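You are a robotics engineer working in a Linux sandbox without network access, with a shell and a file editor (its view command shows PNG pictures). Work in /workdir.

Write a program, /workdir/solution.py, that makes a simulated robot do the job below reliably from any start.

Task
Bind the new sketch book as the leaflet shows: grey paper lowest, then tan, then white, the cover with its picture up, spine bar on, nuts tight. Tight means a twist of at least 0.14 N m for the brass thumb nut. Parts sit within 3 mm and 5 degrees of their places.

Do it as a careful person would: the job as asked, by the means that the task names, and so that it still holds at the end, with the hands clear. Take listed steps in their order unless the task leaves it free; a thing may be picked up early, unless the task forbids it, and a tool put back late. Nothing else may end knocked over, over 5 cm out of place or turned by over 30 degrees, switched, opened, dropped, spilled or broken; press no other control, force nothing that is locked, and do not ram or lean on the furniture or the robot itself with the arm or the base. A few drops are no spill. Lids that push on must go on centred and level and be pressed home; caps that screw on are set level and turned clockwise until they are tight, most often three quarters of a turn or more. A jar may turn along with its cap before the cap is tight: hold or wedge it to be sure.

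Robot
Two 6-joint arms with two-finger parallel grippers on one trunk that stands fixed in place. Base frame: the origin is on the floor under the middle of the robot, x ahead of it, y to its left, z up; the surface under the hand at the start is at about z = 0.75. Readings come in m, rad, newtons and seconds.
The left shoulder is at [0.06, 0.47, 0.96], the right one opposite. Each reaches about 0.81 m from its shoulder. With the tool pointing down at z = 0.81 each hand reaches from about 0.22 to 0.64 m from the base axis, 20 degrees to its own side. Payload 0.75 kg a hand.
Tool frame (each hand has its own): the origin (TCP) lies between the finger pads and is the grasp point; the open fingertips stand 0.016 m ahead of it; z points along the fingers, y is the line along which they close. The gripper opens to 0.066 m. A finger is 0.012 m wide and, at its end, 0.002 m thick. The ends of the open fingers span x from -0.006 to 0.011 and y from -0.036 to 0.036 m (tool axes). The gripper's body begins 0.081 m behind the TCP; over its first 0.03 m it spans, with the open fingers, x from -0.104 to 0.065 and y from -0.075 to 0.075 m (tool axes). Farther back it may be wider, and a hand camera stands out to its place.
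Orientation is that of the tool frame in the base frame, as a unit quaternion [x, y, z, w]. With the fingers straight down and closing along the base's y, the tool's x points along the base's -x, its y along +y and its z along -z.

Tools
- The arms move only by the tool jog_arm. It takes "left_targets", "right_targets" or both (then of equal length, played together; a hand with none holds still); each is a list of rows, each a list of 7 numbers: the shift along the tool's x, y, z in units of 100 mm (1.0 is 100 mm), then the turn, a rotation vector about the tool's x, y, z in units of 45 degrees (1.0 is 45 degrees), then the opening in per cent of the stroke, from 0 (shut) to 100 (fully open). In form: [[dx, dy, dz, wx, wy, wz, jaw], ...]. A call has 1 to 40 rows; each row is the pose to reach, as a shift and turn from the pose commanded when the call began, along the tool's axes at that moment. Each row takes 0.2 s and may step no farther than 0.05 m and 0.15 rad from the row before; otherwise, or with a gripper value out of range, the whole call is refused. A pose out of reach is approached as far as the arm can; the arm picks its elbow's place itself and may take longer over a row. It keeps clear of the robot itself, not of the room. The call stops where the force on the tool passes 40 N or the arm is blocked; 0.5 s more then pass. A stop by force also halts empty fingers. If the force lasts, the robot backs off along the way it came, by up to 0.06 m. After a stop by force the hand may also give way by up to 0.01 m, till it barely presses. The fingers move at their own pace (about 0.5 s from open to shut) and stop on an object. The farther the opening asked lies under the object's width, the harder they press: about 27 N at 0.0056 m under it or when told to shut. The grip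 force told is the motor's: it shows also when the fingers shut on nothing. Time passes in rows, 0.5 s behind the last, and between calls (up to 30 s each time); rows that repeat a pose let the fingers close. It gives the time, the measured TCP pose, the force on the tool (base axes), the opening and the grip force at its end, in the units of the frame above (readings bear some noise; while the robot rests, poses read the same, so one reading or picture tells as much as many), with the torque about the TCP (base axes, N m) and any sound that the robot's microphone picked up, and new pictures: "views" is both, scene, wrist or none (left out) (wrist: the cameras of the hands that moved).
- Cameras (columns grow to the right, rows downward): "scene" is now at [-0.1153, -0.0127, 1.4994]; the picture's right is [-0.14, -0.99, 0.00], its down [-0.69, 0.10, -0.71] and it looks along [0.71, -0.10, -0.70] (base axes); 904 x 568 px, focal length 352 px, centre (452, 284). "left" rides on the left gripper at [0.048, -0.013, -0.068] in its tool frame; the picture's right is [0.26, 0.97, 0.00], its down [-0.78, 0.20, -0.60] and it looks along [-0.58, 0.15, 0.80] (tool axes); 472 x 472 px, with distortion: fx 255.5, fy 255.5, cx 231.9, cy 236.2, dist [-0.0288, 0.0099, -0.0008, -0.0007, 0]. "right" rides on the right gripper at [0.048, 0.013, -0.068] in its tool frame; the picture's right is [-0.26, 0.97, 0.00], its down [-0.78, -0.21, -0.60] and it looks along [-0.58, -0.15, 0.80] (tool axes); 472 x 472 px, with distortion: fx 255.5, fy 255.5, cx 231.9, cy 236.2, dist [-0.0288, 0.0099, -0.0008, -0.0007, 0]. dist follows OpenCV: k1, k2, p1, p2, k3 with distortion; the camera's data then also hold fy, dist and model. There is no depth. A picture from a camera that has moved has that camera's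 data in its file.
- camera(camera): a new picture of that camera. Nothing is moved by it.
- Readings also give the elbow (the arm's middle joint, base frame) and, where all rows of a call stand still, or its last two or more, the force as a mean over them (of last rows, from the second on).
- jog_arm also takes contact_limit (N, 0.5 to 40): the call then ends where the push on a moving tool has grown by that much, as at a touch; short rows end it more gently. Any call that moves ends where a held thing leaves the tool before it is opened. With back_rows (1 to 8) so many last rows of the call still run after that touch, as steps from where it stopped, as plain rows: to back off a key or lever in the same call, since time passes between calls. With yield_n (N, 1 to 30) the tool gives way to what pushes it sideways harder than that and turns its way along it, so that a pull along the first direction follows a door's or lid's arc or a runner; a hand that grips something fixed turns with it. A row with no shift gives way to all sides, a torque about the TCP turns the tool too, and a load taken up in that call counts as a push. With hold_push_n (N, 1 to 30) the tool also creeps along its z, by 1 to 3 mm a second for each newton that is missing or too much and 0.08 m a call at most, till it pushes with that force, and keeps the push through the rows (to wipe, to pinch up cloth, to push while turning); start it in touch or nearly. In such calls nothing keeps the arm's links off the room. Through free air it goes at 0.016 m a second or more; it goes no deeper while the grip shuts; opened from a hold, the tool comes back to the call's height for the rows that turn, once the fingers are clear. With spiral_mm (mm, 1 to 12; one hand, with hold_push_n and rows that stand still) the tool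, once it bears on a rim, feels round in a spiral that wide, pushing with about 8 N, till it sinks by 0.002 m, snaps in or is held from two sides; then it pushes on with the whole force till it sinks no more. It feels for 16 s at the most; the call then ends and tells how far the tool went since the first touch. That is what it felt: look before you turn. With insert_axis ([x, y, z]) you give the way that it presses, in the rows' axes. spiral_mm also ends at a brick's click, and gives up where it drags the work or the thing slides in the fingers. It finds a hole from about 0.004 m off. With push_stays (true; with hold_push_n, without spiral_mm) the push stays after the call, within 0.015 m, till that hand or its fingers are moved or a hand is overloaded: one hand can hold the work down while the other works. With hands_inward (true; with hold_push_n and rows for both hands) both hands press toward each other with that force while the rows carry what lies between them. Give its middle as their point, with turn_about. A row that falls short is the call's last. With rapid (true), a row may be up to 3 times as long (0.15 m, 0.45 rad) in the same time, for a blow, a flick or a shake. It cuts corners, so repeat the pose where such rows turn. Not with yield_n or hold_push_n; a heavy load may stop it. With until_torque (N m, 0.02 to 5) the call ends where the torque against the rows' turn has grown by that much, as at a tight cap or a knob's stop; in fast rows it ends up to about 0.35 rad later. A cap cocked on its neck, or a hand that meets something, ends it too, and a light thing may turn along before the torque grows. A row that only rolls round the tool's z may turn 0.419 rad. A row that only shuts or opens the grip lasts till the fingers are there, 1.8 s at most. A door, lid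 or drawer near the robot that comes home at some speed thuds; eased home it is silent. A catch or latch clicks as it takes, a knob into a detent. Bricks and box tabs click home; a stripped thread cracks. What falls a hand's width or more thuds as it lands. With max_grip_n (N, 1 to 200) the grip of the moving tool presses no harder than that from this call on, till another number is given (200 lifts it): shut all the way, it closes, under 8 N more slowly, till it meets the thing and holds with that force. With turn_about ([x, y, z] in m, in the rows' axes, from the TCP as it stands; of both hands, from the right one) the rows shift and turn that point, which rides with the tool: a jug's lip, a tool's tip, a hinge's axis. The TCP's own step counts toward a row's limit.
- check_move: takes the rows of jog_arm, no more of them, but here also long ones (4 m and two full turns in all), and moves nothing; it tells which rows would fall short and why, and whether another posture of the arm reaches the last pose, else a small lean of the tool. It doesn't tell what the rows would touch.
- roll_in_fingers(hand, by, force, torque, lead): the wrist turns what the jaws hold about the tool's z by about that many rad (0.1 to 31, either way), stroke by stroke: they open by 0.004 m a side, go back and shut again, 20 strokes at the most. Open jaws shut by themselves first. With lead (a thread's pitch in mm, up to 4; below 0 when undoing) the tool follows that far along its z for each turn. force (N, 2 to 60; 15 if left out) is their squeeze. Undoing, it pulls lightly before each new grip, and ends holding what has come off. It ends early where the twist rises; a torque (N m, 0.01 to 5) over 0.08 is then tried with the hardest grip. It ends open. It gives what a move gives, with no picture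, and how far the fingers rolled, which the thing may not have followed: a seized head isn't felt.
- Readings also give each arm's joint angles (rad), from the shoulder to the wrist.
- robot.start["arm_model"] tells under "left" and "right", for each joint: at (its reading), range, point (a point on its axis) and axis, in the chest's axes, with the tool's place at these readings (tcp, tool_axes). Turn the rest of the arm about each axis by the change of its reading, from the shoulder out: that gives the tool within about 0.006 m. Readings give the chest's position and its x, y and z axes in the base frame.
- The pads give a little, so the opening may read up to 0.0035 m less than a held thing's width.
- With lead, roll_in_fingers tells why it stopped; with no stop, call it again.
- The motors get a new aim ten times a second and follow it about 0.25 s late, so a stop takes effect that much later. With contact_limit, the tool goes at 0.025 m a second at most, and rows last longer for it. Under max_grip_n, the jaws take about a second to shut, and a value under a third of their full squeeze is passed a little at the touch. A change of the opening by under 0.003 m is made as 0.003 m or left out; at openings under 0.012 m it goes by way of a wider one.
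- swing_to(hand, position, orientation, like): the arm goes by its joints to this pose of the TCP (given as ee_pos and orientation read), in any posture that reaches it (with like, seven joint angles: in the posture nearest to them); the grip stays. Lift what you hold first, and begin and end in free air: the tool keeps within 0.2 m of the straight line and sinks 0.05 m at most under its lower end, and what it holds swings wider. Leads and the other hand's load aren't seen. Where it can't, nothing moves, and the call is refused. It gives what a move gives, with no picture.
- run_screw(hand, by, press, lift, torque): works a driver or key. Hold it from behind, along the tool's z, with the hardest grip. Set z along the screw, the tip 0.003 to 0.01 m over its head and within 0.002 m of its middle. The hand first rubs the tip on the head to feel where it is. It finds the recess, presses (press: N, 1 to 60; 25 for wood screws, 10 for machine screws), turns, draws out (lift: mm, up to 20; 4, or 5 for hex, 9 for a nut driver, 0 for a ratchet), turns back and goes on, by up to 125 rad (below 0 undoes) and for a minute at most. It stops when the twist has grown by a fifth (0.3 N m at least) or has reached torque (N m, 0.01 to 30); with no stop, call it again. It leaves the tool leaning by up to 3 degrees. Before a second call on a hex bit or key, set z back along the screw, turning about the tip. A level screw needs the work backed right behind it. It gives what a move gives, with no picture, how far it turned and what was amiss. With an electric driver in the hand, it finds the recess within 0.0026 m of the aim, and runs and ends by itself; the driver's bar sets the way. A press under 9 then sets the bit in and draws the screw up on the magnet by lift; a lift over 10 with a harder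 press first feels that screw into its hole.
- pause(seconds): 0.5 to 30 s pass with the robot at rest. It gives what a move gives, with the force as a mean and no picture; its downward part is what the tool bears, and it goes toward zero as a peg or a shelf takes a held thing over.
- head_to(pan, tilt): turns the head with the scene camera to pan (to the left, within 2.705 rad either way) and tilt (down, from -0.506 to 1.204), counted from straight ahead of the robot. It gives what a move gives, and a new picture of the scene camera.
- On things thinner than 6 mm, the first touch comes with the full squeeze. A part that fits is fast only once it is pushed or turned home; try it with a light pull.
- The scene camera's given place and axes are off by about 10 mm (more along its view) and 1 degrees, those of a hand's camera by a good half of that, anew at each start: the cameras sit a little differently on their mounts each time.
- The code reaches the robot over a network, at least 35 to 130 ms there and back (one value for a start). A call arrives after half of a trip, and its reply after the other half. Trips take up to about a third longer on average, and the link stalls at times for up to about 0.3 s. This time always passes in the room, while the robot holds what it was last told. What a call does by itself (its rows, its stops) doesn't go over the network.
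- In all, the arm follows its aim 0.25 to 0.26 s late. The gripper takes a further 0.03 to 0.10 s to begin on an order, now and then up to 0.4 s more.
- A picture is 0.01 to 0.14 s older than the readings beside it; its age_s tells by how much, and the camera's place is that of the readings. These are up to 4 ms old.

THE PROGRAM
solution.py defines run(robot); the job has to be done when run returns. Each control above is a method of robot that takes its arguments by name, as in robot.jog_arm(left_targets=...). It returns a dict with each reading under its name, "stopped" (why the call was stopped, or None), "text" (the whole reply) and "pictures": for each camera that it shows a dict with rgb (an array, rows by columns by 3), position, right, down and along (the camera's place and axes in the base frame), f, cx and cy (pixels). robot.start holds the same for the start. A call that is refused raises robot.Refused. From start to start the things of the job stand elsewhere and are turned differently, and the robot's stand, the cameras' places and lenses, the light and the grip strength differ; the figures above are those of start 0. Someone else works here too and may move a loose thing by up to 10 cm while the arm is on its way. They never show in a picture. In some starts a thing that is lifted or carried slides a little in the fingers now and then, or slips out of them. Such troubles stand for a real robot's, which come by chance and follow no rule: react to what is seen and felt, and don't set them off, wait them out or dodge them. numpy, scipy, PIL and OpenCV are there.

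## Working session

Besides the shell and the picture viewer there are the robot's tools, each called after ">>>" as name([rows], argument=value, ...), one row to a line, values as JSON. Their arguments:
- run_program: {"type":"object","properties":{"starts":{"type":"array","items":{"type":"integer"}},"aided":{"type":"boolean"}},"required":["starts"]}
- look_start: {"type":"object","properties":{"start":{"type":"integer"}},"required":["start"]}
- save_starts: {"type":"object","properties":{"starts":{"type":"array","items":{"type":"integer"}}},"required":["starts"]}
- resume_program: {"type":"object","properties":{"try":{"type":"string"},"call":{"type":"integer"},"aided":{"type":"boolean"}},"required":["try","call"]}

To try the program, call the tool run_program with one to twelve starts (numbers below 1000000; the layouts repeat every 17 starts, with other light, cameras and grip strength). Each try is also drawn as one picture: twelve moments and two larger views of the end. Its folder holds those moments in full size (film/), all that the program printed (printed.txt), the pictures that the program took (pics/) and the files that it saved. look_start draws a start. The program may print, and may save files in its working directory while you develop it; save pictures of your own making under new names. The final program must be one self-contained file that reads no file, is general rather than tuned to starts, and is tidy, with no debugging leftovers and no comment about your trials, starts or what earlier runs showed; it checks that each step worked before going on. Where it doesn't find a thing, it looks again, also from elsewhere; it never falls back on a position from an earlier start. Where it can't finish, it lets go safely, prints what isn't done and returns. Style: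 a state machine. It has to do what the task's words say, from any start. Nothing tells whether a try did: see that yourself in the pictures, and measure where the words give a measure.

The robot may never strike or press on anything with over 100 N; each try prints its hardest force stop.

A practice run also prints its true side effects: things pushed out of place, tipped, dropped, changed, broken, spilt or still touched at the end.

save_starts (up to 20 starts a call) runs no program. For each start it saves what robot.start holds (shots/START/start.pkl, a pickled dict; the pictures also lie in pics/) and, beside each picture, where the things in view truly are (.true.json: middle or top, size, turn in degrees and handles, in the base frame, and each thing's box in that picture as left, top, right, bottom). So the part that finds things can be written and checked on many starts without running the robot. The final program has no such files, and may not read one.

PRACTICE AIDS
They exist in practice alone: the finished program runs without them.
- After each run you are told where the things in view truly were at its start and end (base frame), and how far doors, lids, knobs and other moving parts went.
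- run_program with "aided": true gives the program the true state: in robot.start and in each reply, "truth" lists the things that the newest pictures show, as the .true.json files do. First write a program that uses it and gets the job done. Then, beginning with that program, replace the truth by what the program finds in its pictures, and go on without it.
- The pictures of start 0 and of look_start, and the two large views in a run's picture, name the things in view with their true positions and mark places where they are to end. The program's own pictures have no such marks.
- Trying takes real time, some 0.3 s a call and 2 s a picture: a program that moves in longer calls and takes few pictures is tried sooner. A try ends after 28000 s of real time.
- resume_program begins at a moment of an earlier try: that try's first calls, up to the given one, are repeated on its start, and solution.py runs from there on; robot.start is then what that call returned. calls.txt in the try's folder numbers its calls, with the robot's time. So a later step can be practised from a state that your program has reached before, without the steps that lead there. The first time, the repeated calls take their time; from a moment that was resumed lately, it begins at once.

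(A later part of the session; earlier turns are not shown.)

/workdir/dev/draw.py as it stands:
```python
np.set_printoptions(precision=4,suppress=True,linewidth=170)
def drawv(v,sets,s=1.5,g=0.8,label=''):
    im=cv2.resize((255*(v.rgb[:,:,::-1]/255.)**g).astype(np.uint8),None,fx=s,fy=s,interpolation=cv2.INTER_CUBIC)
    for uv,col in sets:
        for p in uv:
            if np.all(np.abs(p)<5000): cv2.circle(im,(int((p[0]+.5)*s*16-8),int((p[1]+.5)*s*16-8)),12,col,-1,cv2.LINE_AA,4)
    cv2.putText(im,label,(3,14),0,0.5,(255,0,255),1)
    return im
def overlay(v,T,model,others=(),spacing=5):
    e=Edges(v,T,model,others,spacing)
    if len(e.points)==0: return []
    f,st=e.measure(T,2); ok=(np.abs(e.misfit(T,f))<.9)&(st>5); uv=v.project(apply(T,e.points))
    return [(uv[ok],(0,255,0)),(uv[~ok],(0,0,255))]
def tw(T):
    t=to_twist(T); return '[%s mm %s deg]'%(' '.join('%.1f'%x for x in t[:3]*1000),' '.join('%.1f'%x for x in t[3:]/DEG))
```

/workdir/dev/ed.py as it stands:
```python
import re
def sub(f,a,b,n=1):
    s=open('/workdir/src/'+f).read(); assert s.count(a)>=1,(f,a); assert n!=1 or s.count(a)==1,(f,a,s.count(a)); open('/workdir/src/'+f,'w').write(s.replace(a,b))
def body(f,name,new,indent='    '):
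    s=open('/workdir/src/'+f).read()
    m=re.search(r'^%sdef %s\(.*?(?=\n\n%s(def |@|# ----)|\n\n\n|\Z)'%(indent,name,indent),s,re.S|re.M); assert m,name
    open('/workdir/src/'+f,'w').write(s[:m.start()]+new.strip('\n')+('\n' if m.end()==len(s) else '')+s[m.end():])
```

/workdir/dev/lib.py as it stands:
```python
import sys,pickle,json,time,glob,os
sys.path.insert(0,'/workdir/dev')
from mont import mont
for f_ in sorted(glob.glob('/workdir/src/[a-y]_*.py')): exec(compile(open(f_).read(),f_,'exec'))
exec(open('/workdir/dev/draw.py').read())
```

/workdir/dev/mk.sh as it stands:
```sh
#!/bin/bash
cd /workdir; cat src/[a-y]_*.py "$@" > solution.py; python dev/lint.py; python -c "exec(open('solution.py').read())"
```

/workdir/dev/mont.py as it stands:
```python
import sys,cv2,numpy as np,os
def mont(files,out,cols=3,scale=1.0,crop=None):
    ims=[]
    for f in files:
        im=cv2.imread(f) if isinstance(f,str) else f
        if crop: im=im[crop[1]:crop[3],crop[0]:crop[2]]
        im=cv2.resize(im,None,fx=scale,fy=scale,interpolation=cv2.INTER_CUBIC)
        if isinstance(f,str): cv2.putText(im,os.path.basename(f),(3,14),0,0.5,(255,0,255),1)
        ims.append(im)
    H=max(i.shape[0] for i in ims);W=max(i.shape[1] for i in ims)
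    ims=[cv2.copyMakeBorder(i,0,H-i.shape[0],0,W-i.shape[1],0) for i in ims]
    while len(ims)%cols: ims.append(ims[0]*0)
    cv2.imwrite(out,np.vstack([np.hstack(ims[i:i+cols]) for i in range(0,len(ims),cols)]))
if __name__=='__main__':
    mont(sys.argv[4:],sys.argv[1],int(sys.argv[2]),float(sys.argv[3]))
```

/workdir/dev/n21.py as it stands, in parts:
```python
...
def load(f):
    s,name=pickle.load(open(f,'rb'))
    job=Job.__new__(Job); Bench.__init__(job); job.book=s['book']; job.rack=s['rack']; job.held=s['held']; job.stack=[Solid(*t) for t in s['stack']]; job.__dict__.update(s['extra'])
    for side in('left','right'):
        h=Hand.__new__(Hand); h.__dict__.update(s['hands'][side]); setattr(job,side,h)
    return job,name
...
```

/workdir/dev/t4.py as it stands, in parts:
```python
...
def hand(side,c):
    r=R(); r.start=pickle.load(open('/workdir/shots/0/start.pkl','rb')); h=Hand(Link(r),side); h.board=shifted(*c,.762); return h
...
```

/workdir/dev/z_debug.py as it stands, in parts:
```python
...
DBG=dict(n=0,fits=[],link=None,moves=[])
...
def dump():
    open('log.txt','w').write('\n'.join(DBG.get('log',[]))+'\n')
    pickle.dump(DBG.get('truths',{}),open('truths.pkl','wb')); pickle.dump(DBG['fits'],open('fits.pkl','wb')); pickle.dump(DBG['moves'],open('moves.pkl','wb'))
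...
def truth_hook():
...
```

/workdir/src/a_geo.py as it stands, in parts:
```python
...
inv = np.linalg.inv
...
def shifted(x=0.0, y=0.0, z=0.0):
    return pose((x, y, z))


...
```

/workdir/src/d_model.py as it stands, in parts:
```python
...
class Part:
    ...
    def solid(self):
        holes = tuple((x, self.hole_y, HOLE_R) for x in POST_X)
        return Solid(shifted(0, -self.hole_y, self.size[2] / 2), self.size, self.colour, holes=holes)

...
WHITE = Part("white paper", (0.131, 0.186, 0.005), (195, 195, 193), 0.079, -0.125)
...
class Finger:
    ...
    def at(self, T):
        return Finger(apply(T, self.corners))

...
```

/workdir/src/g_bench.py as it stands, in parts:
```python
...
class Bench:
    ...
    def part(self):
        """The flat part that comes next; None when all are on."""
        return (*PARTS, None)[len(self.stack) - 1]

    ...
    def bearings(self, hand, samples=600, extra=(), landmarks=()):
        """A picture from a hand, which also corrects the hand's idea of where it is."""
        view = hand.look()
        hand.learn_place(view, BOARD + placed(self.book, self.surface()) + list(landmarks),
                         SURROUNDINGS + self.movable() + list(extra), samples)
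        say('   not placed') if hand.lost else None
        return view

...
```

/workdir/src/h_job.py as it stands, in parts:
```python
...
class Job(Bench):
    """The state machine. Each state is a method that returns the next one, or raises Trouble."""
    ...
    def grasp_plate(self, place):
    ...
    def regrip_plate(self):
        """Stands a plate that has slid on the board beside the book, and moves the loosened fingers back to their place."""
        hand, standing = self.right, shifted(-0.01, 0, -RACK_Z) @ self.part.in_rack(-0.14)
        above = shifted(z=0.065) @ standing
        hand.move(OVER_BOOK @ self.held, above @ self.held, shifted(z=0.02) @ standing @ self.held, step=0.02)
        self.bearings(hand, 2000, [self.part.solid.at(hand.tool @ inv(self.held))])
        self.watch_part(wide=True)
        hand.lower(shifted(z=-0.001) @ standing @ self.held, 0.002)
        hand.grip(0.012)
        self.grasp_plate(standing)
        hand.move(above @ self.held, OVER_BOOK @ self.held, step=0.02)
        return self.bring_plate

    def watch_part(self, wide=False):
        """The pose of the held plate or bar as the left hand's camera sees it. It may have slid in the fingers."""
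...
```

View /workdir/v/a.png

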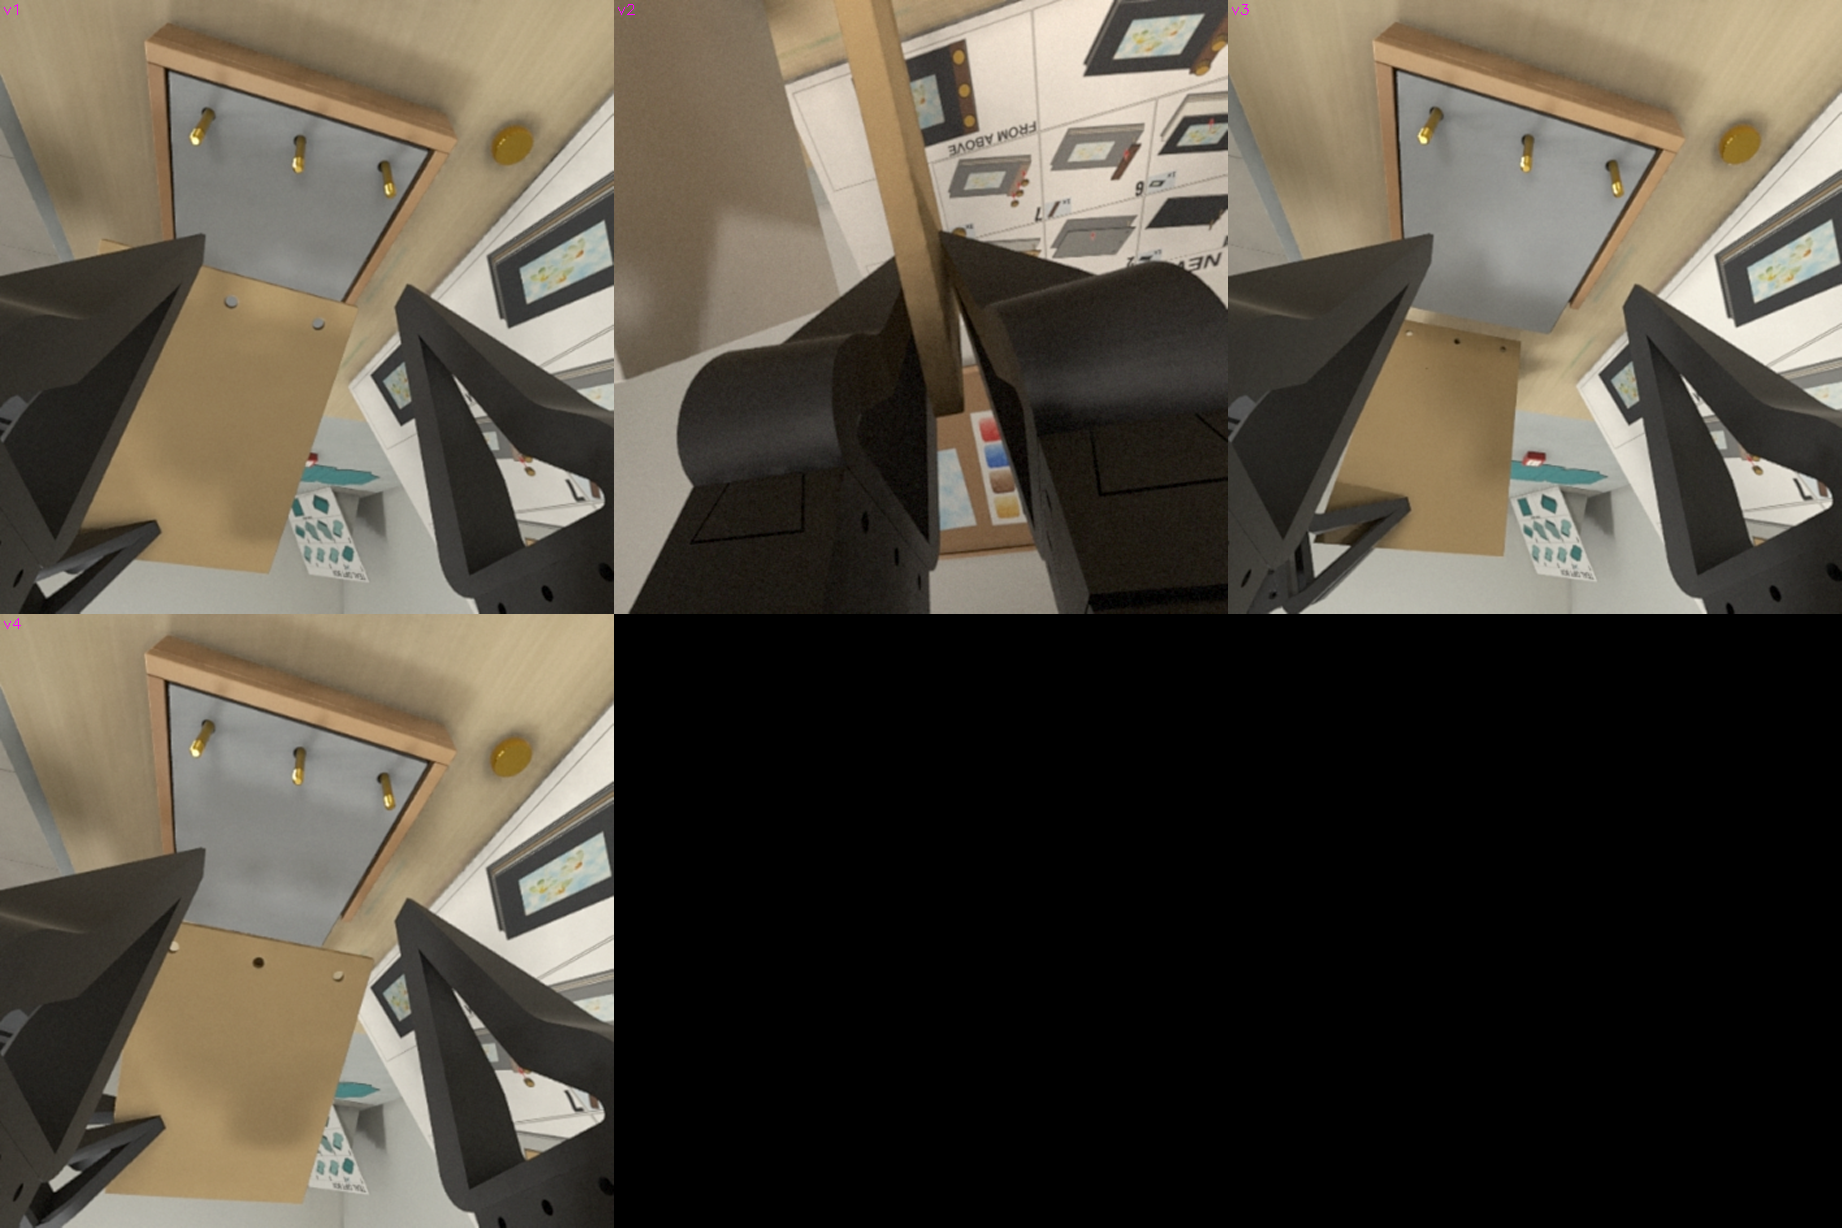

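```bash
cd /workdir && python - <<'E'
exec(open('dev/ed.py').read())
sub('h_job.py',"        self.bearings(hand, 2000, [self.part.solid.at(hand.tool @ inv(self.held))])\n        self.watch_part(wide=True)\n        hand.lower","        self.watch_part(wide=True)\n        hand.lower")
E
cat > dev/x7.py <<'E'
# every plate is first gripped as if it had slid; a new survey is made after the tan paper
class Test(Job):
    done=set()
    def bring_plate(self):
        if self.part.name in self.done: return Job.bring_plate(self)
        self.done.add(self.part.name); self.watch_part(wide=True)
        def grasp(place):
            Job.grasp_plate(self,place@shifted(0.025,-0.027)); self.held=inv(place)@self.right.tool
        self.grasp_plate=grasp
        try: return self.regrip_plate()
        finally: del self.grasp_plate
    def take_plate(self):
        if self.part is WHITE and 'again' not in self.done:
            self.done.add('again'); return self.find_board
        return Job.take_plate(self)
def run(robot):
    Test.done=set(); job=Test(robot); DBG['link']=job.link; truth_hook(); DBG['until']=['find_bar']
    try: job.run()
    finally: dump()
E
dev/mk.sh dev/z_debug.py dev/x7.py; for s in 23 35; do echo "## $s"; grep -v "^    fit\|  post \[" runs/043_start$s/log.txt | grep -B14 -A12 -m1 "TROUBLE" | cut -c1-210; done
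```

```text
## 23
[261 372s] == turn_nut
[263 375s]      truth back[0.427, -0.094, 0.804] y-90.0 t0 spin[0.426, -0.013, 0.811] y-90.0 t0 bras[0.3, 0.026, 0.769] y-146.0 t0 bras[0.374, 0.124, 0.769] y121.0 t0 bras[0.474, -0.013, 0.822] y44.0 t0
[263 375s] book [-0.6 1.3 -0.0 | 0.0 0.0 0.1] 0.45
[263 375s] nut on post [47.8 81.2 60.2] 0
[264 377s]    low tip [ 1.3  0.1 60.6] lean 14.3 j6 -2.25 w 30.1 0.0 F [-10.3, 12.9, 0.6] Tz -0.05
[266 379s]    shut tip [ 0.2  0.  60.6] lean 13.9 j6 -2.25 w 19.8 18.2 F [-7.9, 10.3, -2.9] Tz -0.04
[267 383s]    STOPPED jog_arm stopped in row 13 (left hand): the held thing left the tool; the commanded pose is now the measured one
[267 383s]    turned 3.60 firm 0 height 59.6 tip [-3.4 -4.8 65. ] lean 14.2 j6 1.35 w 16.4 1.6 F [1.6, -1.9, 1.8] Tz -0.01
[269 385s] == turn_nut
[269 385s] == tighten_nut
[271 387s]      truth back[0.426, -0.094, 0.804] y-90.0 t0 spin[0.426, -0.013, 0.811] y-90.0 t0 bras[0.3, 0.026, 0.769] y-146.0 t0 bras[0.374, 0.124, 0.769] y121.0 t0 bras[0.474, -0.013, 0.822] y-111.0 t0
[271 387s] book [-0.6 -0.0 -0.0 | 0.0 0.0 0.1] 0.64
[271 387s] nut on post [47.2 81.4 59.6] 0
[274 390s]    low tip [ 5.4  0.5 62.3] lean 14.5 j6 -0.89 w 30.2 0.0 F [3.9, -5.5, -3.0] Tz 0.07
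[275 392s] TROUBLE the nut on the post isn't between the fingers
[275 392s] == recover
[277 394s] == check_posts
[280 400s]      truth back[0.426, -0.098, 0.804] y-91.0 t0 spin[0.426, -0.017, 0.811] y-90.0 t0 bras[0.3, 0.026, 0.769] y-146.0 t0 bras[0.374, 0.124, 0.769] y121.0 t0 bras[0.474, -0.017, 0.822] y-110.0 t0
[280 400s] book [-0.4 -0.3 -0.0 | 0.0 0.0 -0.1] 0.72
[280 400s] on posts {0.047: 0.0596} {} {}
[283 406s] == turn_nut
[283 406s] == tighten_nut
[285 408s]      truth back[0.426, -0.098, 0.804] y-91.0 t0 spin[0.426, -0.017, 0.811] y-90.0 t0 bras[0.3, 0.026, 0.769] y-146.0 t0 bras[0.374, 0.124, 0.769] y121.0 t0 bras[0.474, -0.017, 0.822] y-110.0 t0
[285 408s] book [-0.4 -3.3 -0.0 | 0.0 -0.0 -0.1] 0.75
[285 408s] nut on post [47.1 77.7 59.6] 0
[287 410s]    low tip [ 2.9  0.7 58.5] lean 14.9 j6 -0.89 w 29.9 0.0 F [-6.6, 7.2, 0.8] Tz 0.02
[290 413s]    shut tip [ 2.3 -2.9 58.1] lean 15.3 j6 -0.88 w 19.4 33.3 F [8.1, -12.0, 9.6] Tz -0.02
## 35
[170 241s]    slid [-0.1 0.2 -0.3 | 0.0 -0.0 -0.0] 0.7
[170 241s] nut-post [-1.3 -0.1  0.6] aim -2.0 [9.9, -11.2, 1.4]
[172 243s] == turn_nut
[175 246s]      truth back[0.425, -0.045, 0.804] y-90.0 t0 spin[0.425, 0.037, 0.811] y-90.0 t0 bras[0.387, 0.229, 0.769] y-152.0 t0 bras[0.473, 0.036, 0.826] y30.0 t0 bras[0.513, 0.096, 0.769] y-126.0 t0
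[175 246s] book [-0.6 -0.9 0.0 | -0.0 -0.0 0.3] 0.42
[175 246s] nut on post [47.8 78.9 64.3] 0
[177 248s]    low tip [ 1.9 -0.4 59.4] lean 5.1 j6 -2.68 w 30.1 0.1 F [13.7, -14.5, -1.1] Tz 0.02
[179 251s]    shut tip [ 0.2  0.6 60.7] lean 4.9 j6 -2.68 w 19.4 15.5 F [-10.9, 10.5, 0.4] Tz 0.04
[180 255s]    turned 5.39 firm 0 height 63.6 tip [ 2.7  0.3 62.9] lean 5.3 j6 2.71 w 19.4 15.8 F [4.9, -6.3, 1.8] Tz 0.01
[182 257s] == turn_nut
[184 261s]      truth back[0.425, -0.044, 0.804] y-90.0 t0 spin[0.425, 0.038, 0.811] y-90.0 t0 bras[0.387, 0.229, 0.769] y-152.0 t0 bras[0.48, 0.035, 0.825] y98.0 t49 bras[0.513, 0.096, 0.769] y-126.0 t0
[184 261s] book [-0.6 -0.7 0.0 | -0.0 -0.0 0.3] 0.57
[184 261s] nut on post [56.  77.4 63.6] 0
[187 264s]    low tip [10.7 -0.7 58.1] lean 6.9 j6 -2.69 w 30.4 0.1 F [-8.4, 8.6, -0.3] Tz -0.03
[188 266s] TROUBLE the nut on the post isn't between the fingers
[188 266s] == recover
[190 268s] == check_posts
[193 277s]      truth back[0.426, -0.044, 0.804] y-90.0 t0 spin[0.426, 0.038, 0.811] y-90.0 t0 bras[0.387, 0.229, 0.769] y-152.0 t0 bras[0.482, 0.028, 0.825] y109.0 t85 bras[0.513, 0.096, 0.769] y-126.0 t0
[193 277s] book [0.8 -0.2 0.0 | 0.0 -0.0 0.3] 0.48
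[193 277s] on posts {0.047: np.float64(0.06566301558140133)} {0.047: 0} {}
[196 283s] == turn_nut
[198 286s]      truth back[0.426, -0.044, 0.804] y-90.0 t0 spin[0.427, 0.037, 0.811] y-89.0 t0 bras[0.387, 0.229, 0.769] y-152.0 t0 bras[0.488, 0.041, 0.826] y134.0 t126 bras[0.513, 0.096, 0.769] y-126.0 t0
[198 286s] book [0.8 -0.6 0.0 | -0.0 -0.0 0.3] 0.56
[198 286s] TROUBLE the nut isn't seen on its post
[198 286s] == recover
[200 289s] == check_posts
[203 298s]      truth back[0.426, -0.044, 0.804] y-90.0 t0 spin[0.427, 0.037, 0.811] y-89.0 t0 bras[0.387, 0.229, 0.769] y-152.0 t0 bras[0.567, 0.1, 0.77] y153.0 t17 bras[0.513, 0.096, 0.769] y-126.0 t0
```

>>> run_program(starts=[2,11,6,3], aided=true)

```text
start 2: the program ran to its end; ended at 334 s after 211 calls; force stops 0; side effects: none; picture: runs/045_start2/film.png
truly, at the start (base frame, m): back cover with posts middle [0.525, 0.005, 0.804], turned -90.0 degrees; grey paper block middle [0.515, -0.245, 0.86], turned 165.0 degrees; tan paper block middle [0.515, -0.335, 0.86], turned 140.0 degrees; white paper block middle [0.515, -0.2, 0.86], turned 149.0 degrees; front cover with daisies middle [0.515, -0.288, 0.863], turned 90.0 degrees; spine bar middle [0.515, 0.18, 0.776], turned -90.0 degrees; brass thumb nut middle [0.56, 0.352, 0.756], turned 87.0 degrees; brass thumb nut middle [0.664, 0.227, 0.769], turned 48.0 degrees; brass thumb nut middle [0.408, 0.152, 0.769], turned 110.0 degrees; binding drawing board middle [0.615, -0.03, 0.773], turned -90.0 degrees; daisy card set middle [0.64, -0.707, 0.759], turned -93.0 degrees
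truly, at the end (base frame, m): back cover with posts middle [0.525, 0.006, 0.804], turned -90.0 degrees; grey paper block middle [0.525, 0.008, 0.792], turned -90.0 degrees; tan paper block middle [0.523, 0.008, 0.797], turned -91.0 degrees; white paper block middle [0.526, 0.008, 0.802], turned -90.0 degrees; front cover with daisies middle [0.523, 0.006, 0.806], turned -91.0 degrees; spine bar middle [0.516, 0.181, 0.776], turned -90.0 degrees; brass thumb nut middle [0.56, 0.352, 0.756], turned 87.0 degrees; brass thumb nut middle [0.665, 0.228, 0.769], turned 48.0 degrees; brass thumb nut middle [0.409, 0.153, 0.769], turned 110.0 degrees; binding drawing board middle [0.616, -0.029, 0.773], turned -90.0 degrees; leaflet middle [0.772, -0.029, 0.895], turned -90.0 degrees

start 11: the program ran to its end; ended at 338 s after 304 calls; force stops 0; side effects: none; picture: runs/045_start11/film.png
truly, at the start (base frame, m): back cover with posts middle [0.425, 0.055, 0.804], turned -90.0 degrees; grey paper block middle [0.415, -0.195, 0.86], turned 159.0 degrees; tan paper block middle [0.415, -0.285, 0.86], turned 137.0 degrees; white paper block middle [0.415, -0.15, 0.86], turned 145.0 degrees; front cover with daisies middle [0.415, -0.238, 0.863], turned 90.0 degrees; spine bar middle [0.415, 0.23, 0.776], turned -90.0 degrees; brass thumb nut middle [0.353, 0.359, 0.769], turned 59.0 degrees; brass thumb nut middle [0.497, 0.192, 0.769], turned -27.0 degrees; brass thumb nut middle [0.456, 0.358, 0.769], turned -6.0 degrees; binding drawing board middle [0.515, 0.02, 0.773], turned -90.0 degrees; leaflet middle [0.672, 0.02, 0.895], turned -90.0 degrees
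truly, at the end (base frame, m): back cover with posts middle [0.424, 0.055, 0.804], turned -90.0 degrees; grey paper block middle [0.424, 0.056, 0.792], turned -90.0 degrees; tan paper block middle [0.339, -0.038, 0.791], turned -101.0 degrees; white paper block middle [0.415, -0.15, 0.86], turned -90.0 degrees; front cover with daisies middle [0.415, -0.238, 0.863], turned 90.0 degrees; spine bar middle [0.415, 0.23, 0.776], turned -90.0 degrees; brass thumb nut middle [0.353, 0.359, 0.769], turned 59.0 degrees; brass thumb nut middle [0.497, 0.192, 0.769], turned -27.0 degrees; brass thumb nut middle [0.456, 0.358, 0.769], turned -6.0 degrees; binding drawing board middle [0.515, 0.02, 0.773], turned -90.0 degrees; leaflet middle [0.672, 0.02, 0.895], turned -90.0 degrees
carry_plate: the right arm was stopped: stopped in row 12 (right hand): the held thing left the tool; the commanded pose is now the measured one
check_part: the tan paper doesn't lie in its place
check_part: the tan paper doesn't lie in its place
check_part: the tan paper doesn't lie in its place
check_part: the tan paper doesn't lie in its place
check_part: the tan paper doesn't lie in its place
check_part: the tan paper doesn't lie in its place
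check_part: the tan paper doesn't lie in its place
check_part: the tan paper doesn't lie in its place
check_part: the tan paper doesn't lie in its place
check_part: the tan paper doesn't lie in its place
check_part: the tan paper doesn't lie in its place
check_part: the tan paper doesn't lie in its place
check_part: the tan paper doesn't lie in its place
check_part: the tan paper doesn't lie in its place
check_part: the tan paper doesn't lie in its place
check_part: the tan paper doesn't lie in its place
check_part: the tan paper doesn't lie in its place
check_part: the tan paper doesn't lie in its place
check_part: the tan paper doesn't lie in its place
check_part: the tan paper doesn't lie in its place
check_part: the tan paper doesn't lie in its place
check_part: the tan paper doesn't lie in its place
check_part: the tan paper doesn't lie in its place
check_part: the tan paper doesn't lie in its place
check_part: the tan paper doesn't lie in its place
Not done: the tan paper isn't on, the white paper isn't on, the front cover isn't on, the spine bar isn't on, 3 of the nuts aren't tight.

start 6: the program ran to its end; ended at 344 s after 213 calls; force stops 0; side effects: none; picture: runs/045_start6/film.png
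truly, at the start (base frame, m): back cover with posts middle [0.425, -0.095, 0.804], turned -90.0 degrees; grey paper block middle [0.415, -0.345, 0.86], turned 167.0 degrees; tan paper block middle [0.415, -0.435, 0.86], turned 143.0 degrees; white paper block middle [0.415, -0.3, 0.86], turned 152.0 degrees; front cover with daisies middle [0.415, -0.388, 0.863], turned 90.0 degrees; spine bar middle [0.415, 0.08, 0.776], turned -90.0 degrees; brass thumb nut middle [0.299, 0.025, 0.769], turned -146.0 degrees; brass thumb nut middle [0.373, 0.123, 0.769], turned 121.0 degrees; brass thumb nut middle [0.422, 0.293, 0.756], turned 125.0 degrees; binding drawing board middle [0.515, -0.13, 0.773], turned -90.0 degrees; leaflet middle [0.672, -0.13, 0.895], turned -90.0 degrees
truly, at the end (base frame, m): back cover with posts middle [0.425, -0.095, 0.804], turned -90.0 degrees; grey paper block middle [0.424, -0.094, 0.792], turned -91.0 degrees; tan paper block middle [0.424, -0.093, 0.797], turned -91.0 degrees; white paper block middle [0.425, -0.093, 0.802], turned -90.0 degrees; front cover with daisies middle [0.424, -0.096, 0.806], turned -90.0 degrees; spine bar middle [0.415, 0.08, 0.776], turned -90.0 degrees; brass thumb nut middle [0.299, 0.025, 0.769], turned -146.0 degrees; brass thumb nut middle [0.373, 0.123, 0.769], turned 121.0 degrees; brass thumb nut middle [0.422, 0.293, 0.756], turned 125.0 degrees; binding drawing board middle [0.515, -0.13, 0.773], turned -90.0 degrees; leaflet middle [0.672, -0.13, 0.895], turned -90.0 degrees

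start 3: the program ran to its end; ended at 346 s after 217 calls; force stops 0; side effects: none; picture: runs/045_start3/film.png
truly, at the start (base frame, m): back cover with posts middle [0.475, 0.055, 0.804], turned -90.0 degrees; grey paper block middle [0.465, -0.195, 0.86], turned 164.0 degrees; tan paper block middle [0.465, -0.285, 0.86], turned 144.0 degrees; white paper block middle [0.465, -0.15, 0.86], turned 151.0 degrees; front cover with daisies middle [0.465, -0.238, 0.863], turned 90.0 degrees; spine bar middle [0.465, 0.23, 0.776], turned -90.0 degrees; brass thumb nut middle [0.35, 0.334, 0.769], turned -21.0 degrees; brass thumb nut middle [0.342, 0.218, 0.769], turned -161.0 degrees; brass thumb nut middle [0.311, 0.311, 0.769], turned -99.0 degrees; binding drawing board middle [0.565, 0.02, 0.773], turned -90.0 degrees; leaflet middle [0.722, 0.02, 0.895], turned -90.0 degrees
truly, at the end (base frame, m): back cover with posts middle [0.475, 0.056, 0.804], turned -90.0 degrees; grey paper block middle [0.474, 0.057, 0.792], turned -90.0 degrees; tan paper block middle [0.473, 0.058, 0.797], turned -91.0 degrees; white paper block middle [0.473, 0.058, 0.802], turned -91.0 degrees; front cover with daisies middle [0.474, 0.056, 0.806], turned -90.0 degrees; spine bar middle [0.465, 0.23, 0.776], turned -90.0 degrees; brass thumb nut middle [0.35, 0.334, 0.769], turned -21.0 degrees; brass thumb nut middle [0.342, 0.218, 0.769], turned -161.0 degrees; brass thumb nut middle [0.311, 0.311, 0.769], turned -99.0 degrees; binding drawing board middle [0.565, 0.02, 0.773], turned -90.0 degrees; leaflet middle [0.722, 0.02, 0.895], turned -90.0 degrees
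```

```bash
cd /workdir && grep -v "^    fit\|truth" runs/045_start11/log.txt | grep -B14 -A10 -m1 "TROUBLE" | cut -c1-210; python - <<'E'
exec(open('dev/lib.py').read())
t=pickle.load(open('runs/045_start11/truths.pkl','rb'))
last=None
for k in sorted(t):
    for x in t[k]:
        if x['name'].startswith('tan') and (x['centre'],x['tilt'])!=last: print(k,x); last=(x['centre'],x['tilt'])
E
grep -h "held thing left" runs/0[34]*/log.txt | grep STOPPED | wc -l
```

```text
[58 89s] holes [[-0.7, 0.8, -1.7], [-0.7, 1.0, -1.5], [-0.7, 1.1, -1.4]] aim 1.0 aside [0. 0. 0.] [2.3, 5.4, -7.2]
[60 90s] holes [[-0.9, -0.6, -8.3], [-0.9, -0.5, -8.3], [-0.9, -0.4, -8.4]] aim -6.4 aside [0. 0. 0.] [-2.1, -5.6, 3.7]
[60 90s] == release_plate
[63 96s] == check_part
[64 96s] posts [-0.3 -0.1 0.0 | -0.0 0.0 -0.0] 0.83
[64 96s] seated [-0.3 -0.9 0.4 | 0.0 0.1 -0.1] 0.98
[64 96s] colour [142. 146. 142.] [np.float64(0.12), np.float64(1.03)]
[64 96s] == take_plate
[67 100s] in rack [0.2 -0.0 -0.1 | -0.0 0.0 0.2] 0.91
[69 104s] width 0.0042 32.9
[71 108s] == carry_plate
[72 108s] book [-0.3 -0.1 0.0 | -0.0 0.0 -0.0] 0.88
[73 111s]    STOPPED jog_arm stopped in row 12 (right hand): the held thing left the tool; the commanded pose is now the measured one
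[73 111s]    SOUND ['heard: thud']
[73 111s] TROUBLE the right arm was stopped: stopped in row 12 (right hand): the held thing left the tool; the commanded pose is now the measured one
[73 111s] == recover
[75 114s] == take_up
[75 114s] == check_part
[76 114s] posts [-0.3 -0.1 0.0 | 0.0 -0.0 -0.0] 0.87
[76 114s] seated [-0.3 -0.9 -4.6 | 0.2 0.2 -0.1] 0.78
[76 114s] colour [148. 154. 150.] [np.float64(0.84), np.float64(0.15)]
[79 117s] posts [-0.3 0.1 0.0 | 0.0 -0.0 -0.0] 0.85
[79 117s] seated [0.3 -2.0 6.9 | -0.4 0.7 -0.7] 0.24
[79 117s] colour [123. 127. 126.] [np.float64(0.82), np.float64(0.11)]
[82 120s] posts [-0.8 0.2 0.0 | 0.0 -0.0 -0.2] 0.88
1 {'name': 'tan paper block', 'centre': [0.415, -0.285, 0.86], 'size': [0.186, 0.131, 0.005], 'yaw': 137.0, 'tilt': 90, 'foot_top_z': [0.767, 0.953]}
25 {'name': 'tan paper block', 'centre': [0.414, -0.284, 1.121], 'size': [0.186, 0.131, 0.005], 'yaw': 44.0, 'tilt': 90, 'foot_top_z': [1.028, 1.215]}
26 {'name': 'tan paper block', 'centre': [0.339, -0.038, 0.791], 'size': [0.186, 0.131, 0.005], 'yaw': -101.0, 'tilt': 16, 'foot_top_z': [0.762, 0.82]}
26
```

View /workdir/runs/045_start11/film.png

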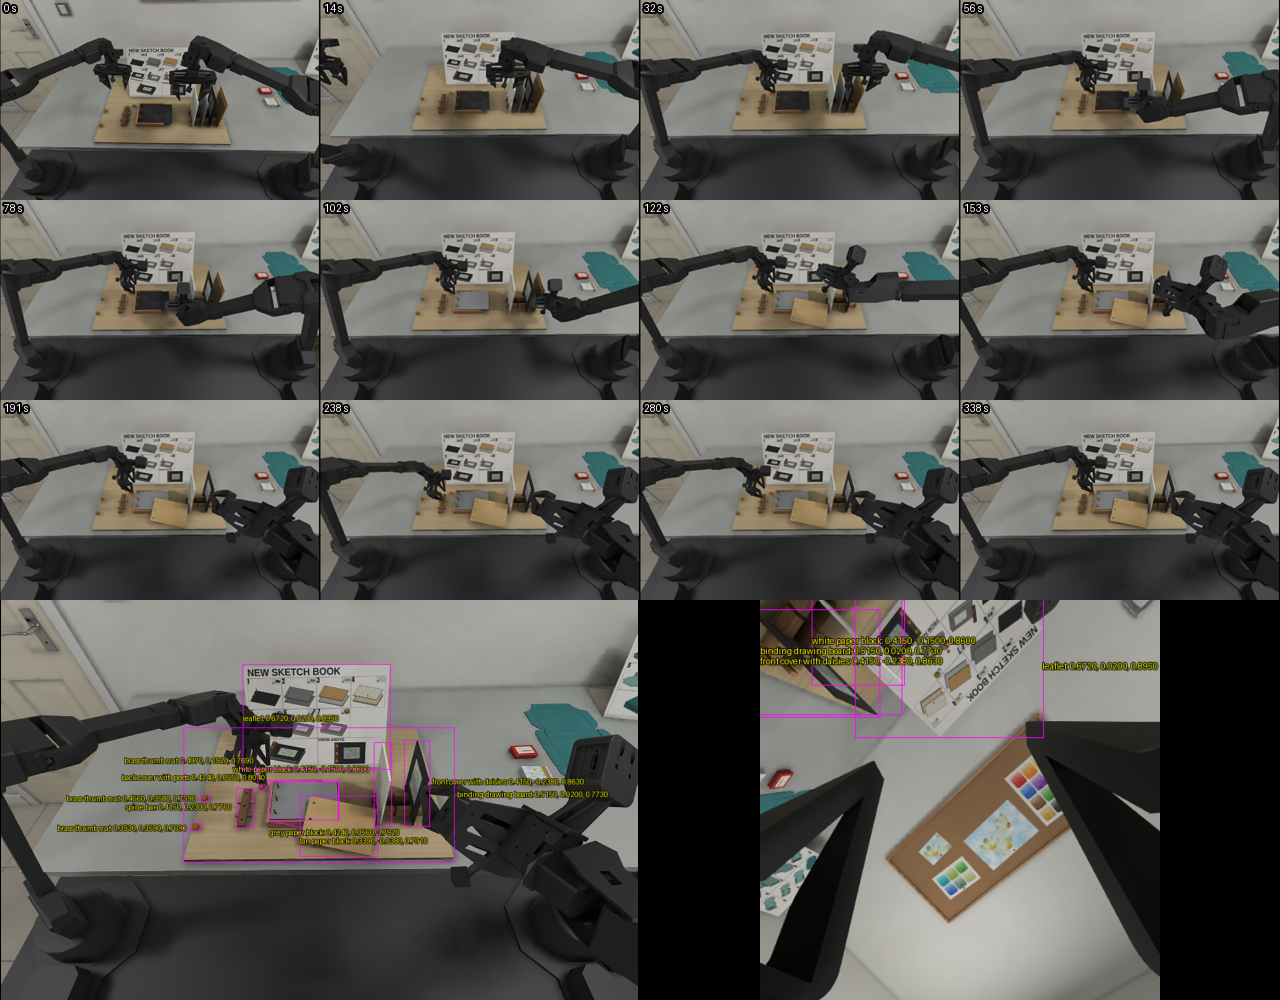

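```bash
cd /workdir && ls && wc -l src/*.py && cat dev/mk.sh && cat dev/x2.py && cat dev/z_debug.py
```

```text
dev
pics
runs
shots
solution.py
src
src_old1
src_old2
src_old3
start0
v
   93 src/a_geo.py
  290 src/c_vision.py
  125 src/d_model.py
  372 src/e_hand.py
  166 src/f_search.py
  116 src/g_bench.py
  734 src/h_job.py
 1896 total
#!/bin/bash
cd /workdir; cat src/[a-y]_*.py "$@" > solution.py; python dev/lint.py; python -c "exec(open('solution.py').read())"
def run(robot):
    job=Job(robot); DBG['link']=job.link; truth_hook()
    try: job.run()
    finally: dump()
import pickle,time,os
np.set_printoptions(precision=4,suppress=True,linewidth=170)
def tw(T):
    t=to_twist(T); return '[%s | %s]'%(' '.join('%.1f'%x for x in t[:3]*1000),' '.join('%.1f'%x for x in t[3:]/DEG))
DBG=dict(n=0,fits=[],link=None,moves=[])
_view=Link.view
def view_(self,camera):
    v=_view(self,camera); DBG['n']+=1; v.n=DBG['n']; v.cam=camera; DBG['link']=self
    pickle.dump(dict(rgb=v.rgb,focal=v.focal,centre=v.centre,dist=v.dist,pose=v.pose),open('v%03d.pkl'%v.n,'wb')); return v
Link.view=view_
_call=Link.call
def call_(self,name,**kw):
    DBG['calls']=DBG.get('calls',0)+1
    r=_call(self,name,**kw)
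    if r.get('stopped'): say('   STOPPED',name,r['stopped'])
    if 'sound' in r['text'] or 'heard' in r['text']: say('   SOUND',[l for l in r['text'].split('\n') if 'sound' in l or 'heard' in l])
    return r
Link.call=call_
_locate=locate
def plain(s): return (s.corners,) if isinstance(s,Finger) else (s.place,s.size,s.colour,s.round,s.holes)
def locate(view,model,others,guess,sigma,*a,**k):
    fit=_locate(view,model,others,guess,sigma,*a,**k)
    n=getattr(view,'n',0)
    if not hasattr(view,'saved'):
        view.saved=True; pickle.dump(dict(rgb=view.rgb,focal=view.focal,centre=view.centre,dist=view.dist,pose=view.pose),open('v%03d.pkl'%n,'wb'))
    DBG['fits'].append(dict(n=n,model=[plain(s) for s in model],others=[plain(s) for s in others],guess=guess,sigma=sigma,pose=view.pose,place=fit.place.copy(),share=fit.share,mask=np.packbits(view.mask),a=a,k=k))
    if True: (print if DBG.get('verbose',False) else DBG.setdefault('log',[]).append)('    fit %d v%d %s %d solids share %.2f n %d cost %.1f moved %s'%(len(DBG['fits'])-1,n,getattr(view,'cam','')[:1],len(model),fit.share,fit.count,fit.cost,tw(inv(guess)@fit.place)))
    return fit
_play=Hand.play
def play_(self,commands):
    q0,c0=self.angles,self.command.copy(); r=_play(self,commands)
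    DBG['moves'].append(dict(side=self.side,q0=q0,c0=c0,q=self.angles,c=self.command.copy(),n=len(commands),t=self.link.now['time_s'],w=self.width)); return r
Hand.play=play_
def dump():
    open('log.txt','w').write('\n'.join(DBG.get('log',[]))+'\n')
    pickle.dump(DBG.get('truths',{}),open('truths.pkl','wb')); pickle.dump(DBG['fits'],open('fits.pkl','wb')); pickle.dump(DBG['moves'],open('moves.pkl','wb'))
def say(*a): DBG.setdefault('log',[]).append(' '.join(map(str,('[%d %.0fs]'%(DBG.get('calls',0),DBG['link'].now['time_s'] if DBG['link'] else 0),*a))))
def debug_stop(state):
    DBG['nstates']=DBG.get('nstates',0)+1
    if state.__name__ in DBG.get('until',()) or DBG['nstates']>=DBG.get('maxn',9999):
        save_state(state.__self__,state.__name__); return True
def report(self,what):
    h,n=self.left,self.link.now
    say('  ',what,'tip',((inv(self.on_post(self.post,0))@h.tool@shifted(z=0.016))[:3,3]*1000).round(1),'lean %.1f'%lean(h.tool@DOWN),'j6 %.2f'%h.angles[5],'w %.1f'%(h.width*1000),n['left_finger_force'],'F',n['left_wrist_force'],'Tz %.2f'%np.dot(n['left_torque'],-h.tool[:3,2]))
def state_of(job):
    return dict(book=job.book,rack=job.rack,stack=[plain(p) for p in job.stack],held=job.held,hands={h.side:{k:v for k,v in h.__dict__.items() if k!='link'} for h in(job.left,job.right)},extra={k:v for k,v in job.__dict__.items() if k not in('link','left','right','book','rack','stack','held') and not callable(v)})
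def restore(job,s):
    job.book,job.rack,job.held=s['book'],s['rack'],s['held']; job.stack=[Solid(*t) for t in s['stack']]
    job.__dict__.update(s['extra'])
    for h in(job.left,job.right): h.__dict__.update(s['hands'][h.side])
def save_state(job,name):
    pickle.dump((state_of(job),name),open('state%03d.pkl'%DBG.get('calls',0),'wb'))
def truth_hook():
    call=Link.call
    def c2(self,name,**kw):
        r=call(self,name,**kw)
        if name=='camera' and r.get('truth') and DBG.get('truth',True):
            DBG.setdefault('truths',{})[DBG['n']+1]=r['truth']
            say('     truth',' '.join('%s%s y%s t%s'%(x['name'][:4],x['centre'],x['yaw'],x['tilt']) for x in r['truth'] if x['name'][:4] in DBG.get('show',('bras','back','spin'))))
        return r
    Link.call=c2
```

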